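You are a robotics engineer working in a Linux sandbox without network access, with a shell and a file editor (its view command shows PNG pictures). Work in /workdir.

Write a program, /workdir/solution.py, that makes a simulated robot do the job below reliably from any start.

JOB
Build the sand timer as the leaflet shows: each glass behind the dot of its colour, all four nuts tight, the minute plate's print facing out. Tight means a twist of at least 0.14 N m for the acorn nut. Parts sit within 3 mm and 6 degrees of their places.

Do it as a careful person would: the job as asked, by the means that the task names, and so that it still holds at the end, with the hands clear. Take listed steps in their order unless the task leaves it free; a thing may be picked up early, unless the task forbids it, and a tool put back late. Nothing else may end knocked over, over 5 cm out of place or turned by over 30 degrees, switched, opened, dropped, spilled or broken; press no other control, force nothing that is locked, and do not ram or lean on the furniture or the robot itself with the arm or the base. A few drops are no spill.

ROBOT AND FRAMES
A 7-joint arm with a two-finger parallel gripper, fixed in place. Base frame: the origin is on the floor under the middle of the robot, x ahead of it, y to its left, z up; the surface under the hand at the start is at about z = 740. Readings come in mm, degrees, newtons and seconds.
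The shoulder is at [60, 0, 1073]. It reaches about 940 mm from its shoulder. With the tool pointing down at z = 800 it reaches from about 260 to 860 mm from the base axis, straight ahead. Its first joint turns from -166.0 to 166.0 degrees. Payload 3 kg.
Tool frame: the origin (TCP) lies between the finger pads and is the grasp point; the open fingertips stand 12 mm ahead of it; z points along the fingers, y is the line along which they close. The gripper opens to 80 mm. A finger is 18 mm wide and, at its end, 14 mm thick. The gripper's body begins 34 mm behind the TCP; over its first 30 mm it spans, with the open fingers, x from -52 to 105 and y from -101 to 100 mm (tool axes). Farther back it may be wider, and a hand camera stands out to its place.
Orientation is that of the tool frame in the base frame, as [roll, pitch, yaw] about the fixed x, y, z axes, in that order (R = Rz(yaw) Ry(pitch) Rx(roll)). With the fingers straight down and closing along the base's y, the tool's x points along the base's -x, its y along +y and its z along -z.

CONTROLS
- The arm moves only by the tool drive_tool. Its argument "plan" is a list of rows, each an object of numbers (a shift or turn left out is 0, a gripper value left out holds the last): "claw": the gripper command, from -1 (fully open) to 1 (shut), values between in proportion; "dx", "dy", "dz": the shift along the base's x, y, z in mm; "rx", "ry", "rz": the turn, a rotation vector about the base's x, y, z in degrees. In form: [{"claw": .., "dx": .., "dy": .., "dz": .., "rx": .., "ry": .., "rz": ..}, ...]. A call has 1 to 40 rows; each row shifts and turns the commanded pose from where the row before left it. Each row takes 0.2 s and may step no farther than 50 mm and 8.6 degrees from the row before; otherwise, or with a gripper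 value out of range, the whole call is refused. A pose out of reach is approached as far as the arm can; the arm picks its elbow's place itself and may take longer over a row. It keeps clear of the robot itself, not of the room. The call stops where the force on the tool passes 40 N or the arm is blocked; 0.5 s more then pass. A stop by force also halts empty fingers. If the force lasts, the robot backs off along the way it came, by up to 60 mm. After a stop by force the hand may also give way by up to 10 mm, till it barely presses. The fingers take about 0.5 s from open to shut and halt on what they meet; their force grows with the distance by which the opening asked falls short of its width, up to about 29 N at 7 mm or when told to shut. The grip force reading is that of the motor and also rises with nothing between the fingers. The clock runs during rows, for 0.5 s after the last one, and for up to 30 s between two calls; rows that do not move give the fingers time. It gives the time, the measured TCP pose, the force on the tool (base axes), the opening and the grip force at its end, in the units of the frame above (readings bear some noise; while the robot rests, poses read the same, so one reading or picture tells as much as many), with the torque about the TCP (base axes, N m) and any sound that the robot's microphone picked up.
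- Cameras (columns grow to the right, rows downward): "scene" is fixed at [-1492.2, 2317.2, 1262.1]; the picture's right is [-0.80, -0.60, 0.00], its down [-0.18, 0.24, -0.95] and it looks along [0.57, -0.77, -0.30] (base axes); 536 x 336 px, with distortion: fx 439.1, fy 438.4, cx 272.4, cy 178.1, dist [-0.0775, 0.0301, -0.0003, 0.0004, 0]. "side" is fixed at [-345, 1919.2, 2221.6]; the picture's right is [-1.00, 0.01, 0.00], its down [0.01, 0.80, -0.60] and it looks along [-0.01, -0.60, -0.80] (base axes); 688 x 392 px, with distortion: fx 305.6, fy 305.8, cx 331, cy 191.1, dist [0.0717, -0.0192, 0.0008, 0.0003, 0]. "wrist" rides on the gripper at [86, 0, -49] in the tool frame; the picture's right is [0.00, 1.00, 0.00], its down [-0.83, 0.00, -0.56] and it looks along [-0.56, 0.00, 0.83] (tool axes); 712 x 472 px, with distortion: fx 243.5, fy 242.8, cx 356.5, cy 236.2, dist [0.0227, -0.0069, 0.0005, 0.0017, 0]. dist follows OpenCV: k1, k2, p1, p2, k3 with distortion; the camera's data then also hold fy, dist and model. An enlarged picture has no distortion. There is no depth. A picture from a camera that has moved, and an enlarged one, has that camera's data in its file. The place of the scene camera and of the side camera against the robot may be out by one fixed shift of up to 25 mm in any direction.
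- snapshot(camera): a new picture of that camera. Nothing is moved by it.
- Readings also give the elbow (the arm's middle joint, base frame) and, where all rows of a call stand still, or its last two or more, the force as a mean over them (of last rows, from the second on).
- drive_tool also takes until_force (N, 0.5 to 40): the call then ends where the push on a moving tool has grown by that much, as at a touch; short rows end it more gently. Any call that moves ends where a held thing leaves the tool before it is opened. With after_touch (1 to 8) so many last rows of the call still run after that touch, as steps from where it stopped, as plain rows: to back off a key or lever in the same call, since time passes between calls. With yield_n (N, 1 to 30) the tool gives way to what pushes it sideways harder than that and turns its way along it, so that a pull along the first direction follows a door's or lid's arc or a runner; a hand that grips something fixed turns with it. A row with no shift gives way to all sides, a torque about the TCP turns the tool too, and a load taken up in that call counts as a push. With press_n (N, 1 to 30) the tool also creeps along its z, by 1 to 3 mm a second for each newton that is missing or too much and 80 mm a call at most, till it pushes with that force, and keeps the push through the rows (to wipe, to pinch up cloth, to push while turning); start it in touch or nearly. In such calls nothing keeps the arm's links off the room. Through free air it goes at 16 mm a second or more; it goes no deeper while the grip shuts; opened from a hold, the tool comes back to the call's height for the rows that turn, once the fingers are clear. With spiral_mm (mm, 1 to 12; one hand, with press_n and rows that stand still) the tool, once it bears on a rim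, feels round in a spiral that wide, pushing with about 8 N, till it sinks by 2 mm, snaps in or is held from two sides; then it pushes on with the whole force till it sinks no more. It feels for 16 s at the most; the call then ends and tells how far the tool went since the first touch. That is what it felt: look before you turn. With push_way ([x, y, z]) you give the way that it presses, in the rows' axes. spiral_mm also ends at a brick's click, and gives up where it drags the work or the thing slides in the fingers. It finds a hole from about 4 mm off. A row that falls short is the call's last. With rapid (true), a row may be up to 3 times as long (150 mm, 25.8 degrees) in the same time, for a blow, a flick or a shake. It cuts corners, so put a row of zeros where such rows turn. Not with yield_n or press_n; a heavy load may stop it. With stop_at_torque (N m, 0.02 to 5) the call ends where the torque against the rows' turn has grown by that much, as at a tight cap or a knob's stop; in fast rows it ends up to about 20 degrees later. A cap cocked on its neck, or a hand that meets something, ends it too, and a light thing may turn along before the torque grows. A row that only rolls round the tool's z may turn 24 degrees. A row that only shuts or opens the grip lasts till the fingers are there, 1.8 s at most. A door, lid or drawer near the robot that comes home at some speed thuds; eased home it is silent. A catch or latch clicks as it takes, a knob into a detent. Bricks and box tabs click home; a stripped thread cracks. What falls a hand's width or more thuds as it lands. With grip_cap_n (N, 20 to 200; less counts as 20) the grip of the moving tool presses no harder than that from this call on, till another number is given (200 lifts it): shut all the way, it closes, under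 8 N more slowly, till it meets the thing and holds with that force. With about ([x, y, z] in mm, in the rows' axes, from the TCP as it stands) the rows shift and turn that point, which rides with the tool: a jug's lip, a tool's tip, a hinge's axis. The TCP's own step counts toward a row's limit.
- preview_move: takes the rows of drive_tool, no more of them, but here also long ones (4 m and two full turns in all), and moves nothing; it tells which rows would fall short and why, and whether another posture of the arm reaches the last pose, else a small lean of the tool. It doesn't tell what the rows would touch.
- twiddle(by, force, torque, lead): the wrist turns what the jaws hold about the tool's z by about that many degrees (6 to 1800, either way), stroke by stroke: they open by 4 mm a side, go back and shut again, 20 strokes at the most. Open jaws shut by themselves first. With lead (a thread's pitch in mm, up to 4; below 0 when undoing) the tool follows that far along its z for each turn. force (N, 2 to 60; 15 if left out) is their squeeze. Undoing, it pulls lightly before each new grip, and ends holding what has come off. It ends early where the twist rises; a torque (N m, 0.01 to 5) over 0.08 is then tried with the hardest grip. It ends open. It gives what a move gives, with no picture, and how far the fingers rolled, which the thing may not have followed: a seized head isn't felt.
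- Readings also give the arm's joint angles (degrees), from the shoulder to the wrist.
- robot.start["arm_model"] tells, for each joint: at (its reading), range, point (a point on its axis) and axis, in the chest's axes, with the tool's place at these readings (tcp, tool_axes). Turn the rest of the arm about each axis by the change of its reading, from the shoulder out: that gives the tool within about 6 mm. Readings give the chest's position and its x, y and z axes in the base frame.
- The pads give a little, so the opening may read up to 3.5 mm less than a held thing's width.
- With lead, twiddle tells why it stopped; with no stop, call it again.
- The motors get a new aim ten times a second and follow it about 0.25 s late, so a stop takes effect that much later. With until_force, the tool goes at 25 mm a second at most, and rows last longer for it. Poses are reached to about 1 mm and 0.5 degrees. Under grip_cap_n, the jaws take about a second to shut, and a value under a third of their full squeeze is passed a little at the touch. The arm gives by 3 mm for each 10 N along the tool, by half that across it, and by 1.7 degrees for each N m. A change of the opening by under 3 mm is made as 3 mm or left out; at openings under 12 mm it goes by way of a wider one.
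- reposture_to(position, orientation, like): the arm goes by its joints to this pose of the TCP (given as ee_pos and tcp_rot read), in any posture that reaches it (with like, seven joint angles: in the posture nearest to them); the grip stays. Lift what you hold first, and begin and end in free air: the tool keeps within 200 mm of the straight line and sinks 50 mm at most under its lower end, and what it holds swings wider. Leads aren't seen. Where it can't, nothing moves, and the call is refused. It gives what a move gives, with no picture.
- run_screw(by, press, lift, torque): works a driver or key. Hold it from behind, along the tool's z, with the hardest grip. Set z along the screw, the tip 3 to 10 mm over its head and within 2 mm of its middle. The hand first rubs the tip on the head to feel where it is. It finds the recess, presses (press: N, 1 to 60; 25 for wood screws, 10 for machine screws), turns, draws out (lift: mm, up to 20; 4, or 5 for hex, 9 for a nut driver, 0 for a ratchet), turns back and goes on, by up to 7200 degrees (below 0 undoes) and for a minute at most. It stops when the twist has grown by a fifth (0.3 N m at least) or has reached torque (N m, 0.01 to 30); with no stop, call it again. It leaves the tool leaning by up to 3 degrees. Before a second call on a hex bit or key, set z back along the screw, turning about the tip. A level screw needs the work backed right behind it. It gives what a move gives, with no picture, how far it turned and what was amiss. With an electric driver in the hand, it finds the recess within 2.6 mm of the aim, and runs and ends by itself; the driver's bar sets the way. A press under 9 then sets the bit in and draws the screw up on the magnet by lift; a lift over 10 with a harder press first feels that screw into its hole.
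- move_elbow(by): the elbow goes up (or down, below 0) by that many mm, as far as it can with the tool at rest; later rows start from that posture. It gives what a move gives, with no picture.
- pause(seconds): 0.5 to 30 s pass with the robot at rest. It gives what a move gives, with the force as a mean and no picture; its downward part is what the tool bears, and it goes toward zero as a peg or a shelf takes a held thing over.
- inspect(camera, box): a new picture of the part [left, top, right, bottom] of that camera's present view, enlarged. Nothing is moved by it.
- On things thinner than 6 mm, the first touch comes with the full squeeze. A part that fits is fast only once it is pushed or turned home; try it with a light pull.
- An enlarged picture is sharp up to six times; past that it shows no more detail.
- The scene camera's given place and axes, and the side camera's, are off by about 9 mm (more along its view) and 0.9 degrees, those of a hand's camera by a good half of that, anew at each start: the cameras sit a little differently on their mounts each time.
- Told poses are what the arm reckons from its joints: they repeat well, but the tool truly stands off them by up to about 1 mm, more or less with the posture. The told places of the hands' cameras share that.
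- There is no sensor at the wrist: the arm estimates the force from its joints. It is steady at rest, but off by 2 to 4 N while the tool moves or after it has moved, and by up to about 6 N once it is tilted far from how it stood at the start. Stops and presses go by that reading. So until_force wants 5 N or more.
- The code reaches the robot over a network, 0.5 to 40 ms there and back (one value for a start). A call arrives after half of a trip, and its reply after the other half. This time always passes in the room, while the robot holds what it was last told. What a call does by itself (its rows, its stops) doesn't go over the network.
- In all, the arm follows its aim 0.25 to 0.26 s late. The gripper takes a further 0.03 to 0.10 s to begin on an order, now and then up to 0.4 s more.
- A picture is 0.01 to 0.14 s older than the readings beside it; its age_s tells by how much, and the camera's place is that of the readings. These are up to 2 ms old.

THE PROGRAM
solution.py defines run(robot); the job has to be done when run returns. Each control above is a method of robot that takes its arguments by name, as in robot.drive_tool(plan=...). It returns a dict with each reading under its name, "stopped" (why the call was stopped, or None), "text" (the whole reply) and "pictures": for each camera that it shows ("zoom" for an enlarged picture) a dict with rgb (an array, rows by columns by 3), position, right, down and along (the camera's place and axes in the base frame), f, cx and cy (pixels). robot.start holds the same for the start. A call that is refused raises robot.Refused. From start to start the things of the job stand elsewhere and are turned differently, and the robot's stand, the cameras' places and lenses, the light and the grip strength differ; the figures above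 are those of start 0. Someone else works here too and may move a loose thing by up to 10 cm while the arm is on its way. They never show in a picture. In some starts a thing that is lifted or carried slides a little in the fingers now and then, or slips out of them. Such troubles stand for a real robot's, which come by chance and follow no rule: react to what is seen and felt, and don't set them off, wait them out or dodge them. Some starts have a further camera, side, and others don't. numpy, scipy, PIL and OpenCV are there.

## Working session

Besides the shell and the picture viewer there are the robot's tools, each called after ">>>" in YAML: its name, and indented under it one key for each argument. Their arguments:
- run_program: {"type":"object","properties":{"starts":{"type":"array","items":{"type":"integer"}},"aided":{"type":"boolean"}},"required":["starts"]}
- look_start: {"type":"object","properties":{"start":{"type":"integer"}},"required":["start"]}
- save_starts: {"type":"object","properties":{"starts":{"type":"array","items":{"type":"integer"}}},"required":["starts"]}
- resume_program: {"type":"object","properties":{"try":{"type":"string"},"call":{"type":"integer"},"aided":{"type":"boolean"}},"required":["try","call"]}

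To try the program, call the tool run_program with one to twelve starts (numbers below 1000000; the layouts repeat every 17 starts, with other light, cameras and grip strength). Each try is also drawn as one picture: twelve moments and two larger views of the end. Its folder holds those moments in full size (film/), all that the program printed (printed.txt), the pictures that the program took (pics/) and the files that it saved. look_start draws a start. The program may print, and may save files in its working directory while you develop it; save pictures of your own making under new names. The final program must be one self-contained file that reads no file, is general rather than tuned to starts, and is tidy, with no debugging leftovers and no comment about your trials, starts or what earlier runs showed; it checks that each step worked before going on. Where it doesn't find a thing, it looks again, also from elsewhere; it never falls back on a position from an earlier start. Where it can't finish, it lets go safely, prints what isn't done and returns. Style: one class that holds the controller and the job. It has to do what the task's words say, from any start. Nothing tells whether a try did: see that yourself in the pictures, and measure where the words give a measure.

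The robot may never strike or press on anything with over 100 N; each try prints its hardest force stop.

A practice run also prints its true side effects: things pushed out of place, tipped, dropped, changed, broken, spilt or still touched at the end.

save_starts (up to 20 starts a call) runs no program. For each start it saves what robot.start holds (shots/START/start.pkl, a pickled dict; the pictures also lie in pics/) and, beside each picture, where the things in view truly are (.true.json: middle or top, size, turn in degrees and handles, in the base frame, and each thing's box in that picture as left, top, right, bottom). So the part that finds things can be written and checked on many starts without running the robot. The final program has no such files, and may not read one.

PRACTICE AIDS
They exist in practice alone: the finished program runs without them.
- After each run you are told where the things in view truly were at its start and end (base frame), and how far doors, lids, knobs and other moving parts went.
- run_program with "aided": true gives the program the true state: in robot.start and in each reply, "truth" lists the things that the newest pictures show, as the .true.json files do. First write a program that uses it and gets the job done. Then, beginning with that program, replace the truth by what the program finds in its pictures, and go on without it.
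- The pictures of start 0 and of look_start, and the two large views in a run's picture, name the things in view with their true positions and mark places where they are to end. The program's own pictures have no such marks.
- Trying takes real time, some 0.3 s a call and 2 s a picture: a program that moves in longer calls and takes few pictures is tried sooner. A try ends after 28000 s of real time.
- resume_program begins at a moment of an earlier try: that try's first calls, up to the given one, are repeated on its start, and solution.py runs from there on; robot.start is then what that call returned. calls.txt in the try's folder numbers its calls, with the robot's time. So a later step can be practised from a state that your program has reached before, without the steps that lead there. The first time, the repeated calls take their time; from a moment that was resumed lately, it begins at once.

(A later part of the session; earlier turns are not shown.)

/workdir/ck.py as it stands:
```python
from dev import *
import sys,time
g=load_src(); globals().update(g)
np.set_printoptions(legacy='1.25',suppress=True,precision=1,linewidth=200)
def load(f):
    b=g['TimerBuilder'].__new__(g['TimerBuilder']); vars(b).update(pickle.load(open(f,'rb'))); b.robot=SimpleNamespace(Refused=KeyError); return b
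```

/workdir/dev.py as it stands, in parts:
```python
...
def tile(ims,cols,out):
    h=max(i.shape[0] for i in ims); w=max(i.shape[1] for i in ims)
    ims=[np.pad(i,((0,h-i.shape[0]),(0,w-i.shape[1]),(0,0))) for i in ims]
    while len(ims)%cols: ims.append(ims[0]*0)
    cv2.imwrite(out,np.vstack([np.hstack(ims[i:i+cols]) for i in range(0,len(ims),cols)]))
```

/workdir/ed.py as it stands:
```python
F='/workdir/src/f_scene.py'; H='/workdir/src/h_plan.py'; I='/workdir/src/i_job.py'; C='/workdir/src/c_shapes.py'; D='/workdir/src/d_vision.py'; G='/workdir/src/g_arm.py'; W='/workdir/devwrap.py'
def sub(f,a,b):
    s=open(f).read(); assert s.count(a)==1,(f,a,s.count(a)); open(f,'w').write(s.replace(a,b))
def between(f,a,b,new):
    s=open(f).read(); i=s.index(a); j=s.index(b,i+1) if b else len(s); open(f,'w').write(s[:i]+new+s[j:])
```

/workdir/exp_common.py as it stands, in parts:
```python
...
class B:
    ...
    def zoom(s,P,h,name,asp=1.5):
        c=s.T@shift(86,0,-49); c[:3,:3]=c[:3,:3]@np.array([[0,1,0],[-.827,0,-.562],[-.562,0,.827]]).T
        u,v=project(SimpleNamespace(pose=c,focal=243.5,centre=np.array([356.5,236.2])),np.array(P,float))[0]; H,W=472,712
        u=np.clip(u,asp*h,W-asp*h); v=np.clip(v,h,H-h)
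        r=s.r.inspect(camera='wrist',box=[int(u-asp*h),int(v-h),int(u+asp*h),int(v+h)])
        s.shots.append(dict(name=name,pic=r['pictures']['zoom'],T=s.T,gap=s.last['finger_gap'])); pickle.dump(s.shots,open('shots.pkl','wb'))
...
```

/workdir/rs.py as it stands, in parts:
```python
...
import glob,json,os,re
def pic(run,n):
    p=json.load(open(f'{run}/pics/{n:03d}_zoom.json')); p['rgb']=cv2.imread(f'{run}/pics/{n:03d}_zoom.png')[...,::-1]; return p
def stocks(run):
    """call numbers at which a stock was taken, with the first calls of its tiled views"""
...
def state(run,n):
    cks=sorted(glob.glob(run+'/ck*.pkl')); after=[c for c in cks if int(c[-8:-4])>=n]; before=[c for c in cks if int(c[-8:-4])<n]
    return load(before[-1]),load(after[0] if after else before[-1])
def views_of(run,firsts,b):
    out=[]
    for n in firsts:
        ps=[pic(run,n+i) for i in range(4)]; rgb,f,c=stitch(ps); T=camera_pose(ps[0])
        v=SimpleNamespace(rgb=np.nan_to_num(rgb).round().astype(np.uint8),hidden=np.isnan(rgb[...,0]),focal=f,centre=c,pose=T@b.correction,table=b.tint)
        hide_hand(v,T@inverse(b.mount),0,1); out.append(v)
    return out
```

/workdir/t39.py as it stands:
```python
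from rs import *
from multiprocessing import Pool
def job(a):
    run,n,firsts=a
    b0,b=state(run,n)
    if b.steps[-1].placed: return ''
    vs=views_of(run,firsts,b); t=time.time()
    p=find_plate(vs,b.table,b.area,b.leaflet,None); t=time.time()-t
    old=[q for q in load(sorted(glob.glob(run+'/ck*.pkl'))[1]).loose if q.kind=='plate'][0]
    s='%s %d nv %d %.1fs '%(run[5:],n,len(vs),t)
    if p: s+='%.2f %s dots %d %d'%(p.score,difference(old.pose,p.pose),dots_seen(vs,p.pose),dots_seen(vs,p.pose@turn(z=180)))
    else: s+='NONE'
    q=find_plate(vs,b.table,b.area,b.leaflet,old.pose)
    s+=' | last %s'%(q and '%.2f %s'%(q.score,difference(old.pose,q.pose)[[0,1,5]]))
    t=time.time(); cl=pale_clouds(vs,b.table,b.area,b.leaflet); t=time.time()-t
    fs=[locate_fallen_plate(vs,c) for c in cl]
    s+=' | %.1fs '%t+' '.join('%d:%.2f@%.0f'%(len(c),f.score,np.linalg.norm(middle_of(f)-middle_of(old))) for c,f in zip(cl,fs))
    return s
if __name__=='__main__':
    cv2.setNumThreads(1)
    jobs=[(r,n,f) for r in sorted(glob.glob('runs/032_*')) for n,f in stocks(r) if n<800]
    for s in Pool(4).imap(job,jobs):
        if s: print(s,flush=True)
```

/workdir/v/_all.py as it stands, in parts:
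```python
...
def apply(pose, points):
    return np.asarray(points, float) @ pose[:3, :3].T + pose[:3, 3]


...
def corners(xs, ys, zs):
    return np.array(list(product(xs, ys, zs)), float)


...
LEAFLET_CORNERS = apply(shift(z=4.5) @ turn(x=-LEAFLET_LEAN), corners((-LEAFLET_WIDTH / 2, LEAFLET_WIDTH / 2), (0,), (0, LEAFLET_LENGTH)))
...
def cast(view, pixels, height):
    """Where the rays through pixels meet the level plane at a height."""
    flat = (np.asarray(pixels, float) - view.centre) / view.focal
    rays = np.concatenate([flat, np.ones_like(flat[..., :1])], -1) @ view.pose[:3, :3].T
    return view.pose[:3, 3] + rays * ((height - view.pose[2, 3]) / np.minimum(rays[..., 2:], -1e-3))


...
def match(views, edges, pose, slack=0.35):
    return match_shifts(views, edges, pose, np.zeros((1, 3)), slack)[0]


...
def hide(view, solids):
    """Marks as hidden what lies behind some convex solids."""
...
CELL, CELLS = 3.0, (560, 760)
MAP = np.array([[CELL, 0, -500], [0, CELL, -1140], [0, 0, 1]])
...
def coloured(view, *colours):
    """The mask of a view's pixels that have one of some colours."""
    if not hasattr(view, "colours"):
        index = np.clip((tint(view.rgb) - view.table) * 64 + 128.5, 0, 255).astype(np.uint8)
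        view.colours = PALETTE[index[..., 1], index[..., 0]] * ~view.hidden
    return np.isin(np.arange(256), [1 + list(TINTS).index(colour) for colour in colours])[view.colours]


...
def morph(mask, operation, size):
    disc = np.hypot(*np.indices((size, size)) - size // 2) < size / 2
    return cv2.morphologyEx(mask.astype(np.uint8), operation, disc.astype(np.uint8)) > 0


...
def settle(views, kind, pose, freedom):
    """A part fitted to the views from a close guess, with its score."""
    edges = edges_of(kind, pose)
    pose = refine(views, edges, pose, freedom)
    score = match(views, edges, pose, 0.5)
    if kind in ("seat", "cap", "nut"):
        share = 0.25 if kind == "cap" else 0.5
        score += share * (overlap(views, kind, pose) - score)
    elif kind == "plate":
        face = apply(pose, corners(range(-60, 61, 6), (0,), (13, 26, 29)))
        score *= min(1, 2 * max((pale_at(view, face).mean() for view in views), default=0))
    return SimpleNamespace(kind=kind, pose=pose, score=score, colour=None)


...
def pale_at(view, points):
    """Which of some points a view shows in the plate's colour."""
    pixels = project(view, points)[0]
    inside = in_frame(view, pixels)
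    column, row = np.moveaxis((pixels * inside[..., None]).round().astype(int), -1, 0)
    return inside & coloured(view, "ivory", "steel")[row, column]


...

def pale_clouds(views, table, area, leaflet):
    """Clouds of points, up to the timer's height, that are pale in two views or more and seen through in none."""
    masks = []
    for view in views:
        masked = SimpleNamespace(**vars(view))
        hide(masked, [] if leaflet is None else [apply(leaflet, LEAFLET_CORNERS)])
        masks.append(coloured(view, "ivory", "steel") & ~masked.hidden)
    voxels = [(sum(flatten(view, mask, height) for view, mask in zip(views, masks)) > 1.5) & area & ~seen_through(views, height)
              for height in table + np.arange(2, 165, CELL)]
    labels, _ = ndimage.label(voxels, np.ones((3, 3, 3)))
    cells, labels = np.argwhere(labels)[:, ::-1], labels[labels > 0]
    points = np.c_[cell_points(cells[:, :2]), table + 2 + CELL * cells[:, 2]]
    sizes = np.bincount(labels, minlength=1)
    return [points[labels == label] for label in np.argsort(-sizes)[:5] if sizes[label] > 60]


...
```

```bash
cd /workdir; python - <<'E'
from ed import *
sub('rs.py','''def pic(run,n):
''','''import functools
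@functools.cache
def numbering(run):
    calls=[int(l.split()[0]) for l in open(run+'/calls.txt') if l.strip().endswith('inspect')]
    return dict(zip(calls,sorted(int(f.split('/')[-1].split('_')[0]) for f in glob.glob(run+'/pics/*zoom.json'))))
def pic(run,n):
    n=numbering(run)[n]
''')
sub('t39.py','Pool(4)','Pool(2)')
E
OMP_NUM_THREADS=1 timeout 570 python t39.py
```

```text
032_start187 62 nv 8 1.0s 0.89 [ 0.1  0.2  0.   0.   0.  -0.1] dots 7 0 | last 0.89 [ 0.1  0.2 -0.1] | 4.1s 400412:0.26@498 186612:0.16@414 5980:0.84@443 4456:0.32@285 4139:0.03@334
032_start187 160 nv 6 1.0s 0.85 [ 0.2  0.1  0.   0.   0.  -0.1] dots 5 0 | last 0.86 [0.1 0.1 0. ] | 3.1s 138109:0.33@583 66698:0.01@387 48816:0.43@513 2436:0.83@1 890:0.15@249
032_start187 487 nv 6 0.9s 0.88 [-0.1  0.8  0.   0.   0.  -0.2] dots 4 0 | last 0.89 [-0.2 -0.1 -0.2] | 3.7s 133336:0.17@430 76317:0.21@624 42822:0.15@380 13580:0.41@182 2890:0.78@4
032_start187 737 nv 6 0.9s 0.84 [ 0.3  0.8  0.   0.   0.  -0.2] dots 4 0 | last 0.84 [ 0.2  0.2 -0.1] | 4.0s 103331:0.13@416 101336:0.28@603 49736:0.39@416 4523:0.15@684 2242:0.87@3
032_start188 62 nv 8 1.3s 0.86 [-0. -0.  0.  0.  0. -0.] dots 2 0 | last 0.86 [-0. -0. -0.] | 6.0s 383247:0.37@574 232640:0.34@390 3568:0.07@420 3507:0.17@208 3094:0.86@494
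032_start189 62 nv 8 1.3s 0.85 [0. 0. 0. 0. 0. 0.] dots 7 0 | last 0.85 [0. 0. 0.] | 6.3s 343817:0.28@471 216564:0.48@486 12453:0.56@316 9671:0.17@266 5683:0.78@7
032_start189 300 nv 6 1.2s 0.78 [ 0.4 -0.1  0.   0.   0.  -0. ] dots 4 0 | last 0.78 [ 0.4 -0.1 -0. ] | 4.6s 177395:0.32@440 21018:0.63@573 19408:0.19@333 17153:0.77@541 16327:0.51@274
032_start189 337 nv 6 1.0s 0.84 [ 0.5 -0.   0.   0.   0.   0.1] dots 5 0 | last 0.84 [ 0.5 -0.   0.1] | 4.1s 155670:0.46@434 96794:0.64@540 27687:0.26@364 18337:0.50@270 14015:0.33@133
032_start189 374 nv 6 1.1s 0.72 [ 0.3 -0.7  0.   0.   0.   0.1] dots 4 0 | last 0.72 [ 0.3 -0.7  0.1] | 4.2s 119264:0.53@571 106542:0.48@420 33795:0.47@432 16564:0.51@270 14473:0.31@132
032_start189 411 nv 6 1.1s 0.76 [ 0.4  0.7  0.   0.   0.  -0.3] dots 4 0 | last 0.76 [ 0.5  0.6 -0.3] | 4.3s 119704:0.56@576 97166:0.57@417 35111:0.32@447 15869:0.52@271 14444:0.23@134
032_start189 448 nv 6 1.3s 0.80 [0.6 0.1 0.  0.  0.  0. ] dots 3 0 | last 0.80 [0.6 0.1 0. ] | 3.9s 180312:0.28@395 61397:0.69@533 24646:0.28@339 15183:0.56@272 13152:0.43@117
032_start189 485 nv 6 1.2s 0.76 [0.5 0.1 0.  0.  0.  0.1] dots 2 0 | last 0.76 [0.5 0.1 0. ] | 4.3s 184248:0.31@412 22978:0.76@535 16305:0.51@271 12480:0.36@300 12054:0.47@130
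032_start190 62 nv 8 1.2s 0.92 [0. 0. 0. 0. 0. 0.] dots 7 0 | last 0.92 [0. 0. 0.] | 5.8s 382600:0.25@516 198795:0.45@399 4065:0.06@287 3316:0.39@201 2671:0.84@4
032_start190 602 nv 6 1.0s 0.91 [-0.4 -0.1  0.   0.   0.   0.1] dots 7 0 | last 0.91 [-0.4 -0.1  0.1] | 4.3s 125981:0.29@607 46790:0.07@411 35493:0.74@504 11125:0.38@245 3270:0.31@681
032_start191 62 nv 8 1.4s 0.90 [ 0. -0.  0.  0.  0.  0.] dots 7 0 | last 0.90 [ 0. -0.  0.] | 5.5s 366943:0.42@550 251138:0.44@420 3826:0.24@227 3281:0.00@309 1928:0.88@1
032_start191 129 nv 6 1.2s 0.93 [-1.   1.8  0.   0.   0.   0. ] dots 5 0 | last 0.93 [-1.   1.8  0. ] | 4.3s 110578:0.45@617 34952:0.09@295 33987:0.28@604 20840:0.74@517 6837:0.30@390
032_start191 622 nv 6 1.0s NONE | last 0.65 [-0.6  1.  -0.1] | 4.3s 144336:0.34@612 31221:0.06@294 24428:0.71@502 11866:0.29@386 2326:0.61@225
032_start192 62 nv 8 1.5s 0.82 [0. 0. 0. 0. 0. 0.] dots 6 0 | last 0.82 [0. 0. 0.] | 5.5s 394902:0.30@482 207109:0.46@420 16573:0.09@358 6541:0.17@382 3307:0.79@9
032_start192 296 nv 6 1.3s 0.81 [ 0.  -0.3  0.   0.   0.  -0.1] dots 5 0 | last 0.81 [ 0.  -0.3 -0.1] | 4.4s 120761:0.56@586 69323:0.40@396 34211:0.08@302 32968:0.00@478 4690:0.53@328
032_start192 546 nv 6 1.2s 0.80 [-0.3  0.1  0.   0.   0.  -0.1] dots 5 0 | last 0.80 [-0.3  0.1 -0.1] | 4.1s 118275:0.59@578 87557:0.44@382 27846:0.00@449 18868:0.23@292 11196:0.36@187
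032_start192 645 nv 6 1.2s 0.78 [-0.1  0.2  0.   0.   0.  -0.1] dots 5 0 | last 0.78 [-0.1 -0.1 -0. ] | 4.3s 123084:0.49@590 77811:0.40@397 31625:0.00@467 30187:0.09@291 11931:0.31@190
032_start192 694 nv 6 1.3s 0.76 [ 0.1 -0.1  0.   0.   0.  -0. ] dots 4 0 | last 0.76 [ 0.1 -0.1 -0. ] | 4.2s 113984:0.40@602 51195:0.03@353 43337:0.07@559 22378:0.00@583 18400:0.31@315
032_start192 794 nv 6 1.3s 0.64 [ 0.1 -0.2  0.   0.   0.  -0. ] dots 3 0 | last 0.65 [ 0.1 -0.4  0. ] | 4.3s 150065:0.36@585 53412:0.22@362 35556:0.02@572 10792:0.64@298 6621:0.52@367
032_start193 62 nv 8 1.4s 0.92 [0. 0. 0. 0. 0. 0.] dots 11 0 | last 0.92 [0. 0. 0.] | 5.4s 367036:0.31@465 141094:0.37@470 23001:0.42@329 7644:0.14@357 6180:0.37@313
032_start193 129 nv 6 1.1s 0.90 [ 0.2 -0.1  0.   0.   0.   0.1] dots 6 0 | last 0.90 [ 0.2 -0.1  0.1] | 4.5s 109571:0.45@587 37957:0.56@508 28534:0.12@359 4096:0.80@5 3241:0.33@278
032_start193 580 nv 6 1.3s 0.53 [0.3 1.  0.  0.  0.  0.1] dots 3 0 | last 0.53 [0.3 1.  0.1] | 4.9s 108569:0.53@609 36729:0.59@451 27853:0.21@384 10187:0.56@331 3548:0.37@118
032_start193 703 nv 6 1.2s 0.59 [ 0.3  1.   0.   0.   0.  -0.2] dots 2 0 | last 0.59 [ 0.3  1.  -0.2] | 5.1s 72857:0.67@560 58189:0.21@350 34198:0.07@384 20429:0.52@484 7015:0.60@329
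032_start194 62 nv 8 1.5s 0.89 [-0. -0.  0.  0.  0. -0.] dots 8 0 | last 0.90 [-0. -0.  0.] | 6.2s 367185:0.28@545 283897:0.50@370 13155:0.27@280 3736:0.84@3 2884:0.27@367
032_start195 62 nv 8 1.4s 0.86 [-0.4  0.3  0.   0.   0.   0.1] dots 13 0 | last 0.86 [-0.4  0.3  0.1] | 5.0s 280880:0.40@490 90951:0.07@422 3780:0.85@6 3546:0.55@345 3185:0.08@232
032_start195 496 nv 6 1.2s 0.52 [-0.3  0.1  0.   0.   0.   0.1] dots 1 0 | last 0.52 [-0.3  0.1  0.1] | 4.7s 242629:0.31@447 5910:0.58@340 3770:0.66@535 2949:0.68@340 2935:0.70@9
032_start195 526 nv 11 1.5s 0.62 [-0.4  0.1  0.   0.   0.   0.2] dots 1 0 | last 0.62 [-0.4  0.1  0.2] | 8.0s 306031:0.40@438 296143:0.33@489 8355:0.51@343 5670:0.11@148 4498:0.88@12
032_start195 702 nv 6 1.3s 0.57 [-0.1 -0.2  0.   0.   0.   0.2] dots 1 0 | last 0.57 [-0.1 -0.2  0.2] | 4.7s 204922:0.21@469 14297:0.17@373 8250:0.76@491 5569:0.45@340 2844:0.71@2
032_start195 732 nv 11 1.5s 0.68 [-0.1 -0.2  0.   0.   0.   0.1] dots 1 0 | last 0.68 [-0.1 -0.2  0.1] | 8.0s 287396:0.36@426 281812:0.28@510 9692:0.59@402 5174:0.17@146 4153:0.88@4
032_start195 769 nv 6 1.2s 0.54 [-0.2 -0.2  0.   0.   0.   0.2] dots 1 0 | last 0.54 [-0.2 -0.2  0.2] | 4.5s 234581:0.27@463 5241:0.46@342 3388:0.69@501 2970:0.74@3 2869:0.49@318
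032_start195 799 nv 11 1.5s 0.66 [-0.2 -0.4  0.   0.   0.   0.2] dots 1 0 | last 0.66 [-0.2 -0.4  0.2] | 7.3s 303344:0.33@436 293787:0.32@470 9579:0.58@408 7050:0.10@135 4348:0.83@5
032_start196 62 nv 8 1.3s 0.93 [0. 0. 0. 0. 0. 0.] dots 5 0 | last 0.93 [0. 0. 0.] | 5.1s 397441:0.34@412 209020:0.39@460 4100:0.22@260 2828:0.53@333 2580:0.20@309
032_start196 581 nv 6 1.0s 0.67 [-0.1  0.7  0.   0.   0.   0.1] dots 1 0 | last 0.68 [-0.   0.8  0.1] | 4.3s 80381:0.44@509 64770:0.28@488 50318:0.09@402 14781:0.32@295 14187:0.00@660
032_start196 635 nv 6 1.1s 0.68 [-0.   0.3  0.   0.   0.   0.1] dots 3 0 | last 0.68 [0.  0.3 0.1] | 3.3s 140326:0.35@502 45199:0.28@548 43556:0.03@308 20016:0.39@361 4726:0.55@119
032_start197 62 nv 8 1.1s 0.86 [ 0.  -0.1  0.   0.   0.  -0. ] dots 7 0 | last 0.86 [ 0. -0. -0.] | 5.9s 188901:0.27@420 169193:0.30@477 3445:0.36@256 3257:0.85@286 3118:0.40@88
032_start203 62 nv 8 1.8s 0.90 [-0.1  0.   0.   0.   0.  -0.1] dots 7 0 | last 0.90 [-0.1  0.  -0.1] | 6.1s 350904:0.40@460 162251:0.63@441 4488:0.17@260 3989:0.39@383 3799:0.81@6
032_start203 466 nv 6 1.2s 0.89 [-0.1  0.   0.   0.   0.  -0. ] dots 8 0 | last 0.89 [-0.1  0.  -0. ] | 4.5s 72004:0.55@576 55212:0.32@407 39994:0.31@415 7777:0.37@337 7733:0.64@280
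```

```bash
cd /workdir; cat > t40.py <<'E'
from rs import *
ims=[]
for run,k in (('runs/032_start189',1),('runs/032_start193',2),('runs/032_start191',2)):
    n,firsts=stocks(run)[k]; b0,b=state(run,n); vs=views_of(run,firsts,b)
    for v in vs[1],vs[4]:
        im=v.rgb[...,::-1].copy(); m=im.copy()//3; m[coloured(v,'ivory')]=(255,255,255); m[coloured(v,'steel')]=(255,200,100)
        ims+= [cv2.resize(x,None,fx=.33,fy=.33,interpolation=cv2.INTER_AREA) for x in (im,m)]
tile(ims,4,'v/m.png')
E
python t40.py
```

```text
(no output)
```

View /workdir/v/m.png

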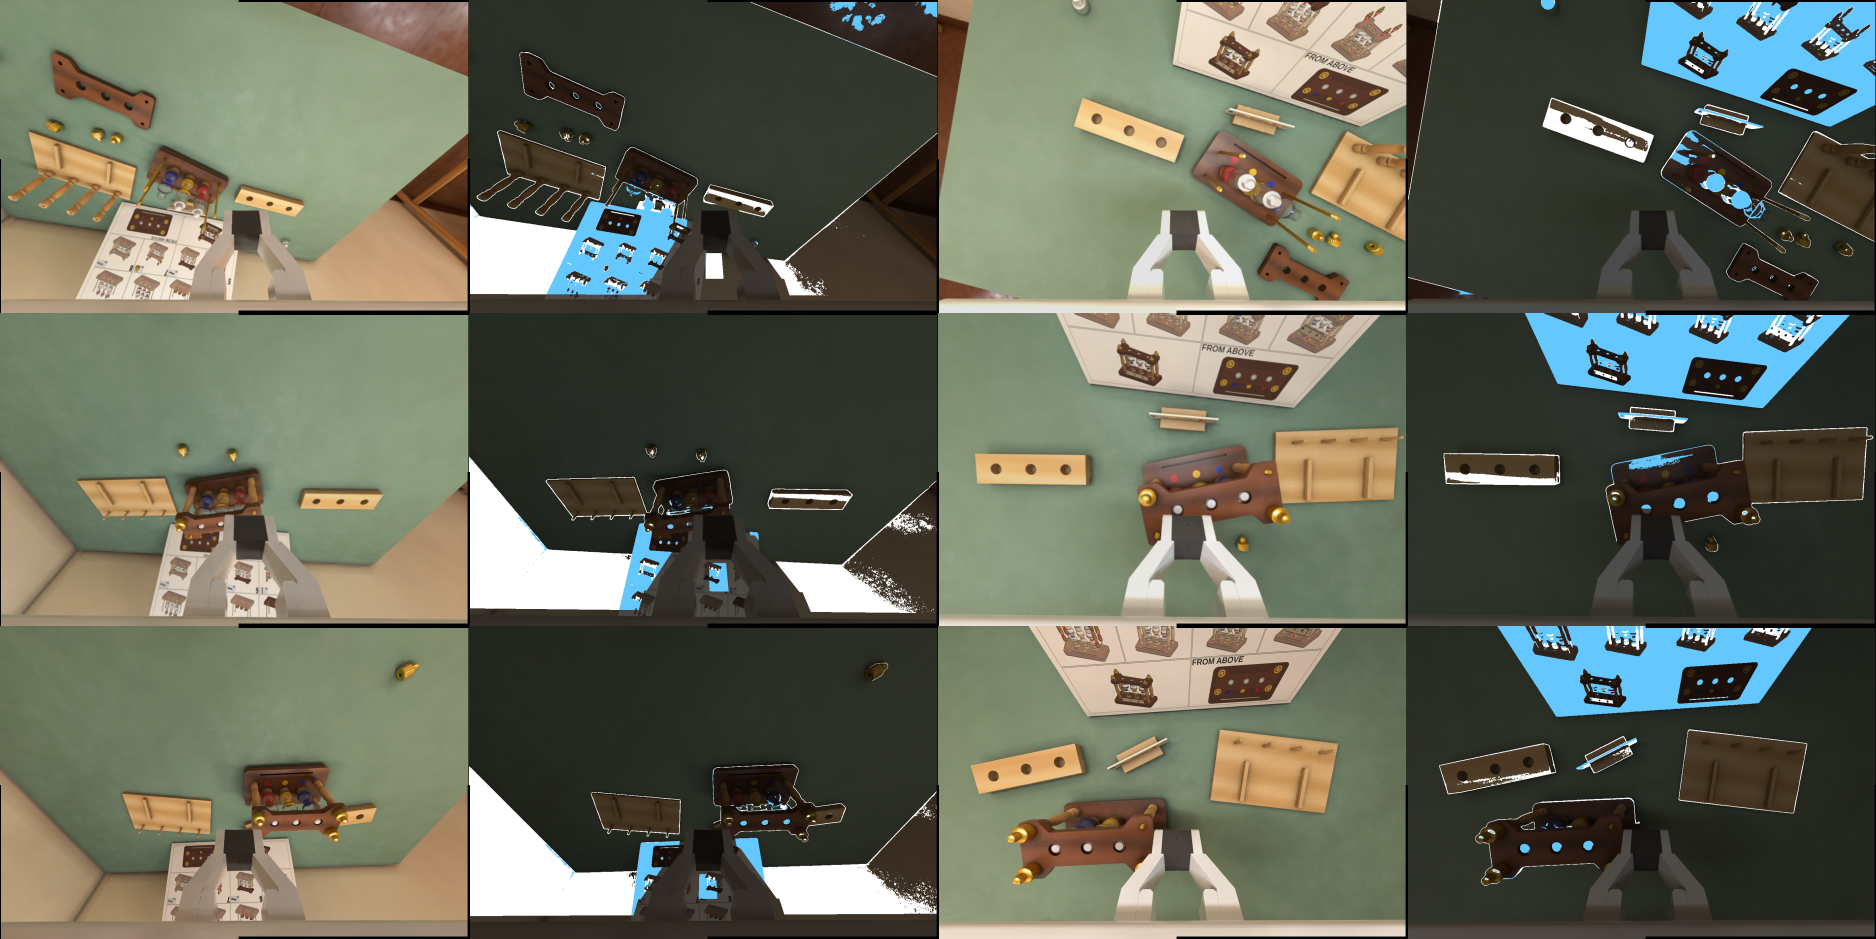

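```bash
cd /workdir; cat > p5.py <<'E'
from ed import *
between(F,'''def pale_clouds(''','''    voxels = [''','''def pale_mask(view, table, area, leaflet):
    """The pixels that show something of the plate's colour over an area of the table, other than the leaflet."""
    masked = SimpleNamespace(**vars(view))
    hide(masked, [] if leaflet is None else [apply(leaflet, LEAFLET_CORNERS * 1.04)])
    mask = morph(coloured(view, "ivory", "steel") & ~masked.hidden, cv2.MORPH_OPEN, 5)
    cells = (cast(view, np.argwhere(mask)[:, ::-1], table)[:, :2] - MAP[:2, 2]) / CELL
    mask[mask] = area[tuple(np.clip(cells, 0, np.subtract(CELLS, 1)).astype(int).T[::-1])]
    return mask


def pale_clouds(views, table, area, leaflet):
    """Clouds of points, up to the timer's height, that are pale in two views or more and seen through in none."""
    masks = [pale_mask(view, table, area, leaflet) for view in views]
''')
between(F,'''    elif kind == "plate":
        face =''','''    return SimpleNamespace(kind=kind, pose=pose, score=score''','''    elif kind == "plate" and views:
        # The timer may hide the plate from all but a few of the views.
        face = apply(pose, corners(range(-60, 61, 6), (0,), (13, 26, 29)))
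        score = np.mean(sorted(match([view], edges, pose, 0.5) * min(1, 1.6 * pale_at(view, face).mean()) for view in views)[-2:])
''')
E
python p5.py; sed -i 's/if n<800\]/if 100<n<740]/' t39.py; OMP_NUM_THREADS=1 timeout 570 python t39.py
```

```text
032_start187 160 nv 6 1.3s 0.91 [ 0.2  0.1  0.   0.   0.  -0.1] dots 5 0 | last 0.91 [ 0.2  0.1 -0.1] | 4.6s 1931:0.77@3 701:0.39@351 536:0.13@441 498:0.13@353 240:0.10@387
032_start187 487 nv 6 1.2s 0.90 [-0.1  0.8  0.   0.   0.  -0.2] dots 4 0 | last 0.92 [-0.2 -0.1 -0.2] | 4.9s 6211:0.45@167 2376:0.81@1 1542:0.32@141 1261:0.23@231 176:0.22@90
032_start187 737 nv 6 1.3s 0.86 [ 0.3  0.8  0.   0.   0.  -0.2] dots 4 0 | last 0.86 [ 0.3  0.8 -0.2] | 4.6s 1735:0.82@1 174:0.15@221 163:0.33@173 130:0.26@65 117:0.05@136
032_start189 300 nv 6 1.4s 0.89 [ 0.4 -0.1  0.   0.   0.  -0. ] dots 4 0 | last 0.89 [ 0.4 -0.1 -0. ] | 4.9s 15160:0.57@271 7662:0.56@104 5501:0.83@15 693:0.46@419 541:0.34@166
032_start189 337 nv 6 1.0s 0.88 [ 0.5 -0.   0.   0.   0.   0.1] dots 5 0 | last 0.88 [ 0.5 -0.   0.1] | 4.5s 17519:0.57@270 8441:0.50@118 5796:0.67@3 896:0.45@428 658:0.28@168
032_start189 374 nv 6 1.0s 0.81 [ 0.3 -0.7  0.   0.   0.   0.1] dots 4 0 | last 0.81 [ 0.3 -0.7  0.1] | 4.4s 15456:0.55@270 9437:0.23@119 5233:0.78@48 727:0.36@429 316:0.07@232
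032_start189 411 nv 6 1.2s 0.85 [ 0.4  0.7  0.   0.   0.  -0.3] dots 4 0 | last 0.86 [ 0.5  0.6 -0.3] | 5.1s 14391:0.52@270 9498:0.34@128 5111:0.77@6 741:0.41@434 226:0.22@257
032_start189 448 nv 6 1.1s 0.84 [0.6 0.1 0.  0.  0.  0. ] dots 3 0 | last 0.84 [0.6 0.1 0. ] | 4.7s 13893:0.57@271 7940:0.48@97 5623:0.76@1 798:0.57@436 567:0.39@166
032_start189 485 nv 6 1.2s 0.85 [0.5 0.1 0.  0.  0.  0.1] dots 2 0 | last 0.85 [0.5 0.1 0. ] | 4.8s 15361:0.56@277 7843:0.44@132 5462:0.75@18 660:0.46@418 467:0.30@161
032_start190 602 nv 6 1.0s 0.94 [-0.4 -0.1  0.   0.   0.   0.1] dots 7 0 | last 0.96 [-0.4 -0.1  0.1] | 4.7s 2318:0.84@1 196:0.15@240 181:0.17@241 156:0.14@280 136:0.80@96
032_start191 129 nv 6 1.2s 0.93 [-1.   1.8  0.   0.   0.   0. ] dots 5 0 | last 0.93 [-0.9  1.7  0. ] | 4.2s 1295:0.90@1 708:0.44@389 556:0.22@419 533:0.15@306 215:0.20@221
032_start191 622 nv 6 1.0s NONE | last 0.95 [-0.6  1.1 -0.1] | 4.2s 1073:0.97@1 990:0.44@198 299:0.96@244 204:0.16@196 134:0.02@151
032_start192 296 nv 6 1.3s 0.87 [ 0.  -0.3  0.   0.   0.  -0.1] dots 5 0 | last 0.87 [ 0.  -0.3 -0.1] | 4.4s 3187:0.49@352 2934:0.82@8 500:0.18@346 469:0.15@337 398:0.20@273
032_start192 546 nv 6 1.3s 0.83 [-0.3  0.1  0.   0.   0.  -0.1] dots 5 0 | last 0.83 [-0.3  0.1 -0.1] | 4.5s 6920:0.29@180 4353:0.46@329 3080:0.78@9 238:0.16@121 161:0.48@250
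032_start192 645 nv 6 1.3s 0.83 [-0.1  0.2  0.   0.   0.  -0.1] dots 5 0 | last 0.83 [-0.1  0.2 -0.1] | 4.9s 8144:0.29@193 3650:0.62@335 3179:0.78@5 78:0.13@216
032_start192 694 nv 6 1.3s 0.81 [ 0.1 -0.1  0.   0.   0.  -0. ] dots 4 0 | last 0.81 [ 0.1 -0.1 -0. ] | 4.2s 6522:0.48@202 3280:0.50@326 2906:0.78@4 379:0.70@36 118:0.09@284
032_start193 129 nv 6 1.2s 0.92 [ 0.2 -0.1  0.   0.   0.   0.1] dots 6 0 | last 0.92 [ 0.2 -0.1  0.1] | 4.5s 3291:0.84@2 1829:0.24@401 539:0.16@426 443:0.34@202 402:0.09@277
032_start193 580 nv 6 1.1s 0.80 [0.3 0.9 0.  0.  0.  0.1] dots 3 0 | last 0.80 [0.3 0.9 0.1] | 3.8s 8688:0.58@297 2329:0.91@1 329:0.66@168 225:0.47@177 206:0.53@88
032_start193 703 nv 6 1.1s 0.87 [ 0.3 -1.1  0.   0.   0.   0.4] dots 2 0 | last 0.87 [ 0.3 -1.1  0.4] | 4.8s 5089:0.66@308 2878:0.97@8 294:0.32@175 230:0.10@133 149:0.11@169
032_start195 496 nv 6 1.1s 0.83 [-0.3  0.1  0.   0.   0.   0.1] dots 1 0 | last 0.83 [-0.3  0.1  0.1] | 4.6s 3919:0.43@342 2177:0.93@7 189:0.48@124 160:0.13@182 136:0.45@132
032_start195 526 nv 11 1.4s 0.83 [-0.4  0.1  0.   0.   0.   0.2] dots 1 0 | last 0.83 [-0.4  0.1  0.2] | 8.3s 5516:0.62@343 3719:0.77@7 622:0.51@97 596:0.19@152 499:0.40@160
032_start195 702 nv 6 1.2s 0.88 [-0.1 -0.2  0.   0.   0.   0.2] dots 1 0 | last 0.88 [-0.1 -0.2  0.2] | 4.8s 3353:0.71@342 1890:0.89@4 177:0.12@203 174:0.40@20 141:0.12@177
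032_start195 732 nv 11 1.5s 0.88 [-0.1 -0.2  0.   0.   0.   0.1] dots 1 0 | last 0.88 [-0.1 -0.2  0.1] | 7.8s 7093:0.54@343 3289:0.96@4 737:0.15@127 595:0.14@157 384:0.38@138
032_start196 581 nv 6 1.0s 0.88 [-0.   0.9  0.   0.   0.   0.1] dots 1 0 | last 0.88 [-0.   0.8  0.1] | 4.6s 2383:0.96@3 2292:0.43@104 268:0.26@140 108:0.35@92 74:0.12@133
032_start196 635 nv 6 0.9s 0.95 [-0.   0.3  0.   0.   0.   0.1] dots 3 0 | last 0.95 [-0.   0.3  0.1] | 3.2s 2213:0.52@88 1956:0.94@0 343:0.30@157 79:0.43@50 78:0.04@164
032_start203 466 nv 6 0.9s 0.91 [-0.1 -0.   0.   0.   0.  -0. ] dots 8 0 | last 0.91 [-0.1 -0.  -0. ] | 3.1s 6036:0.72@347 4150:0.47@359 3017:0.90@4 2165:0.41@298 250:0.16@356
```

```bash
cd /workdir && ls && wc -l src/* && cat mk.sh && cat ed.py && cat devwrap.py && cat exp19.py
```

```text
__pycache__
brief.py
ck.py
dev.py
devwrap.py
ed.py
exp10.py
exp11.py
exp12.py
exp13.py
exp14.py
exp15.py
exp16.py
exp17.py
exp18.py
exp19.py
exp8.py
exp9.py
exp_common.py
lib0.py
m2.py
m3.py
m4.py
m5.py
m6.py
m7.py
m8.py
meas.py
mk.sh
mont.py
p1.py
p2.py
p3.py
p4.py
p5.py
pics
rs.py
runs
shots
solution.py
src
src_v1
src_v2
src_v3
src_v4
src_v5
src_v6
start0
summ.py
sv.py
sv2.py
t1.py
t10.py
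t11.py
t12.py
t13.py
t14.py
t15.py
t16.py
t17.py
t18.py
t19.py
t2.py
t20.py
t21.py
t22.py
t23.py
t24.py
t25.py
t26.py
t27.py
t28.py
t29.py
t3.py
t30.py
t31.py
t32.py
t33.py
t34.py
t35.py
t36.py
t37.py
t38.py
t39.py
t4.py
t40.py
t5.py
t6.py
t7.py
t8.py
t9.py
v
    14 src/a_head.py
    68 src/b_geom.py
   168 src/c_shapes.py
   169 src/d_vision.py
    30 src/e_hand.py
   511 src/f_scene.py
    68 src/g_arm.py
   312 src/h_plan.py
   767 src/i_job.py
  2107 total
#!/bin/bash
# usage: mk.sh "dict(...)" [experiment file]   |  mk.sh final
cd /workdir
if [ "$1" = final ]; then cat src/*.py > solution.py; else { cat src/*.py; echo; echo "OPT = ${1:-dict()}"; cat devwrap.py; [ -n "$2" ] && cat $2; } > solution.py; fi
python -m py_compile solution.py && wc -l solution.py
F='/workdir/src/f_scene.py'; H='/workdir/src/h_plan.py'; I='/workdir/src/i_job.py'; C='/workdir/src/c_shapes.py'; D='/workdir/src/d_vision.py'; G='/workdir/src/g_arm.py'; W='/workdir/devwrap.py'
def sub(f,a,b):
    s=open(f).read(); assert s.count(a)==1,(f,a,s.count(a)); open(f,'w').write(s.replace(a,b))
def between(f,a,b,new):
    s=open(f).read(); i=s.index(a); j=s.index(b,i+1) if b else len(s); open(f,'w').write(s[:i]+new+s[j:])


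# ================= development wrapper =================
import pickle, time, traceback, os, sys
np.set_printoptions(legacy='1.25', suppress=True, precision=1, linewidth=200)
LOG = open('log.txt', 'w')
class Proxy:
    def __init__(s, robot, n):
        s._r = robot; s.n = n; s.start = robot.start; s.Refused = robot.Refused; s.t = robot.start['time']; s.truth = robot.start.get('truth')
    def __getattr__(s, name):
        f = getattr(s._r, name)
        def g(**kw):
            try: r = f(**kw)
            except s.Refused as e:
                log('REFUSED', name, str(e)[:200]); raise
            s.n += 1; s.t = r.get('time', s.t); s.truth = r.get('truth', s.truth)
            if name != 'inspect' and (r.get('stopped') or name == 'twiddle' or 'sound' in r['text']):
                log('  ', name, 'pos', r['ee_pos'], 'F', r['ft_force'], 'gap', r['finger_gap'], (r['stopped'] or '')[:70], [x[:90] for x in r['text'].split('\n') if 'sound' in x or 'roll' in x])
            return r
        return g
PX = None
def log(*a):
    print('%4d %6.1f' % (PX.n, PX.t), *a, file=LOG, flush=True)
def draw(view, items, name):
    s = 500 / view.rgb.shape[1]
    im = cv2.resize(view.rgb[..., ::-1].copy(), None, fx=s, fy=s, interpolation=cv2.INTER_AREA)
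    for edges, pose, col in items:
        for p in outline(view, edges, pose)[1]:
            cv2.circle(im, tuple(np.round(((p + .5) * s - .5) * 16).astype(int)), 8, col, -1, cv2.LINE_AA, 4)
    cv2.imwrite('o%04d_%s.jpg' % (PX.n, name), im, [cv2.IMWRITE_JPEG_QUALITY, 88])
def tiltof(T): return np.degrees(np.arcsin(np.clip([T[2, 0], T[2, 1]], -1, 1)))
def near_truth(kind, P):
    key = {'base': 'base', 'top': 'top'}.get(kind, kind)
    c = [t for t in (PX.truth or []) if key in t['name'] and 'centre' in t]
    if not c: return ''
    t = min(c, key=lambda t: np.linalg.norm(np.array(t['centre']) - P))
    return 'TRUE-est %s yaw %s tilt %s' % (np.array(t['centre']) - P, t.get('yaw'), t.get('tilt'))
class Dev(TimerBuilder):
    def look(s, *a, **k):
        s._v = v = super().look(*a, **k)
        if OPT.get('save'): pickle.dump(dict(view=v, tool=s.tool, gap=s.gap, base=s.base, held=s.held, steps=s.steps), open('v%04d.pkl' % PX.n, 'wb'))
        return v
    def fit_base(s, views, guess, reach):
        pose, score = super().fit_base(views, guess, reach)
        log('  base', 'score %.2f' % score, 'd', difference(guess, pose)[[0, 1, 2, 5]], near_truth('base', apply(pose, [0, -12, 68.5])))
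        if views: draw(views[0], [(timer_edges([x for x in s.steps if x.placed]), pose, (0, 255, 255))], 'base')
        return pose, score
    def sight_rod(s, step):
        b0 = s.base; super().sight_rod(step); rod = s.base @ shift(*step.pose[:2, 3])
        log('  rod %.2f' % match([s._v], tip_edges, rod, .2), 'd', (s.base - b0)[:3, 3], near_truth('base', apply(s.base, [0, -12, 68.5])))
        draw(s._v, [(tip_edges, rod, (255, 0, 0))], 'rod')
    def sight(s, part, reach):
        p0 = part.pose
        try: return super().sight(part, reach)
        finally:
            log('  sight', part.kind, 'match %.2f' % match([s._v], edges_of(part.kind, part.pose), part.pose, 0.5), 'd', difference(p0, part.pose), near_truth(part.kind, middle_of(part)))
            draw(s._v, [(edges_of(part.kind, part.pose), part.pose, (0, 255, 255))], 'sight_' + part.kind)
    def sight_held(s):
        h0 = s.held.hold; super().sight_held(); e = fallen_plate_edges if by_edges(s.held.kind, h0) else EDGES[s.held.kind]
        free = refine([s._v], e, s.tool @ s.held.hold, np.c_[s.tool[:3, :3].T, np.zeros((3, 3))])
        log('  held', s.held.kind, 'match %.2f -> %.2f' % (match([s._v], e, s.tool @ h0, 0.5), match([s._v], e, s.tool @ s.held.hold, 0.5)), 'd', difference(h0, s.held.hold),
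            'free %.2f' % match([s._v], e, free, 0.5), difference(s.held.hold, inverse(s.tool) @ free)[:3], near_truth(s.held.kind, apply(s.tool @ s.held.hold, [0, 0, HEIGHTS[s.held.kind] / 2])))
        draw(s._v, [(e, s.tool @ s.held.hold, (0, 255, 255))], 'held_' + s.held.kind)
    def sight_fitted(s, step):
        r = super().sight_fitted(step); e = EDGES[step.kind]; place = s.base @ step.pose
        pose = place if r is None else shift(*r) @ place
        log('  check %.2f' % match([s._v], e, pose, 0.5), r); draw(s._v, [(e, pose, (0, 255, 255))], 'fitted_' + step.kind); return r
    def sight_plate(s):
        r = super().sight_plate(); log('  check plate %.2f' % r.score, r.end, r.out, 'sway %.1f' % r.sway, near_truth('plate', apply(s.base, [0, SLOT_Y, 30])))
        draw(s._v, [(plate_edges, s.base @ (plate_in_slot(r.end, r.out) if r.end else shift(0, SLOT_Y, 14)), (0, 255, 255))], 'slot'); return r
    def sight_edge(s):
        r = super().sight_edge(); log('  edge %.2f' % r, [t['foot_top_z'] for t in PX.truth or [] if 'plate' in t['name']]); cv2.imwrite('o%04d_edge.jpg' % PX.n, s._v.rgb[..., ::-1]); return r
    def push_plate(s, step):
        log('PUSH'); super().push_plate(step)
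    def move(s, *a, **k):
        super().move(*a, **k)
        if k.get('step', 45) <= 4: log('  pre-err', difference(s.tool, s.aim), 'F', s.reading['ft_force'])
    def carry(s, way, goal):
        g = globals(); real = g['low_path']; t = time.process_time(); t0 = PX.t
        def spy(*a):
            p = real(*a); log('  path', None if p is None else np.round(lowest(a[1], np.array(p), [a[-1]])).astype(int).tolist(), 'cpu %.1f' % (time.process_time() - t)); return p
        g['low_path'] = spy
        try: super().carry(way, goal)
        finally: g['low_path'] = real
        log('  carried in %.1f' % (PX.t - t0), 'joints off', np.array(s.reading['joint angles']) - postures(s.arm, [goal])[0][0], 'err', difference(s.tool, goal))
    def grip(s, gap):
        super().grip(gap); log('  grip', gap, '->', s.gap, s.reading['grasp_force'])
    def feel(s, goal, *a, **k):
        r = super().feel(goal, *a, **k); log('  feel', r, 'short by', difference(s.tool, goal)[:3], difference(s.tool, goal)[3:], 'F', s.reading['ft_force']); return r
    def take(s, way):
        log('TAKE', way.part.kind, way.part.colour, middle_of(way.part), 'upright' if is_upright(way.part) else 'LYING', 'tilt', tiltof(way.pose), 'merit %.0f' % way.merit)
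        super().take(way)
    def install(s, way):
        log('INSTALL', s.held.kind, 'at', (inverse(s.base) @ way.pose @ s.held.hold)[:3, 3], 'tilt', tiltof(way.pose), 'merit %.0f' % way.merit); super().install(way)
    def set_down(s):
        log('SET DOWN', s.held.kind); super().set_down(); log('  at', middle_of(s.loose[-1]), is_upright(s.loose[-1]))
    def drag(s, way):
        log('DRAG', way.pose[:3, 3], 'by', way.pull[:2, 3], 'tilt', tiltof(way.pose)); super().drag(way); log('  dragged F', s.reading['ft_force'])
    def shift_timer(s, goal):
        log('SHIFT TIMER', (goal - s.base)[:2, 3]); super().shift_timer(goal)
    def screw(s, *a):
        if OPT.get('noscrew'): s.grip(32); return s.move(shift(z=30) @ s.aim)
        return super().screw(*a)
    def take_stock(s, views):
        r = super().take_stock(views)
        log('STOCK', r, 'base', s.base[:3, 3], '%.1f' % heading(s.base[:3, 0]), 'corr', difference(np.eye(4), s.correction), 'leaflet', s.leaflet is not None)
        for p in s.loose: log('     ', p.kind, p.colour, middle_of(p), '%.2f' % p.score, '' if is_upright(p) else 'LYING')
        return r
    def advance(s):
        pickle.dump({k: v for k, v in vars(s).items() if k not in ('robot', '_v', 'reading') and not callable(v)}, open('ck%04d.pkl' % PX.n, 'wb'))
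        if OPT.get('until') and s.due()[0].kind == OPT['until']: raise SystemExit
        t = time.process_time()
        try: super().advance()
        except (RuntimeError, s.robot.Refused) as e:
            log('TROUBLE', e); s._tr = getattr(s, '_tr', 0) + 1
            if s._tr >= OPT.get('troubles', 99): print('Trouble:', e); raise SystemExit
            raise
        finally: log('-- cpu %.1f' % (time.process_time() - t))
def run(robot):
    global PX
    ck = OPT.get('resume')
    PX = Proxy(robot, int(ck[-8:-4]) if ck else 0)
    if ck:
        b = Dev.__new__(Dev); vars(b).update(pickle.load(open(ck, 'rb'))); b.robot = PX; b._tr = 0
        b.reading = robot.start
        if 'ee_pos' in robot.start: b.read(robot.start)
    else: b = Dev(PX)
    t0 = time.time()
    try:
        if 'experiment' in globals(): experiment(b)
        else: b.run()
    except SystemExit: pass
    except Exception: print(traceback.format_exc()[-900:]); log(traceback.format_exc())
    print('done %d/%d sim %.0f real %.0f cpu %.0f' % (sum(x.done for x in b.steps), len(b.steps), PX.t, time.time() - t0, time.process_time()))
def plate_only(b):
    for s in b.steps[:-1]: s.done = True
    real = b.scene
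    def scene(without=(), timer=True):
        for s in b.steps[:-1]: s.placed = True
        try: return real(without, timer)
        finally:
            for s in b.steps[:-1]: s.placed = False
    b.scene = scene
    b.plan_shifting = lambda: None
def experiment(b):
    plate_only(b)
    def tp(): return [t for t in PX.truth if 'plate' in t['name']][0]
    rl = b.lower_plate; offs = list(np.random.permutation([-2.2, -1.2, 0, 1.2, 2.2])) + [np.random.choice([-6.5, 6.5]), 0, 0, 0, 0]
    es = []; se = b.sight_edge
    def sight_edge(): es.append(se()); return es[-1]
    b.sight_edge = sight_edge
    def lower_plate(step, target):
        o = offs.pop(0) if offs else 0
        r = rl(step, shift(*o * b.base[:2, 1]) @ target)
        print('T', o, 'foot', tp()['foot_top_z'][0], r, '%.2f %.2f' % (es[-2], es[-1] - es[-2]), end=' | ')
        return r and len(offs) < 4
    b.lower_plate = lower_plate
    b.run()
```

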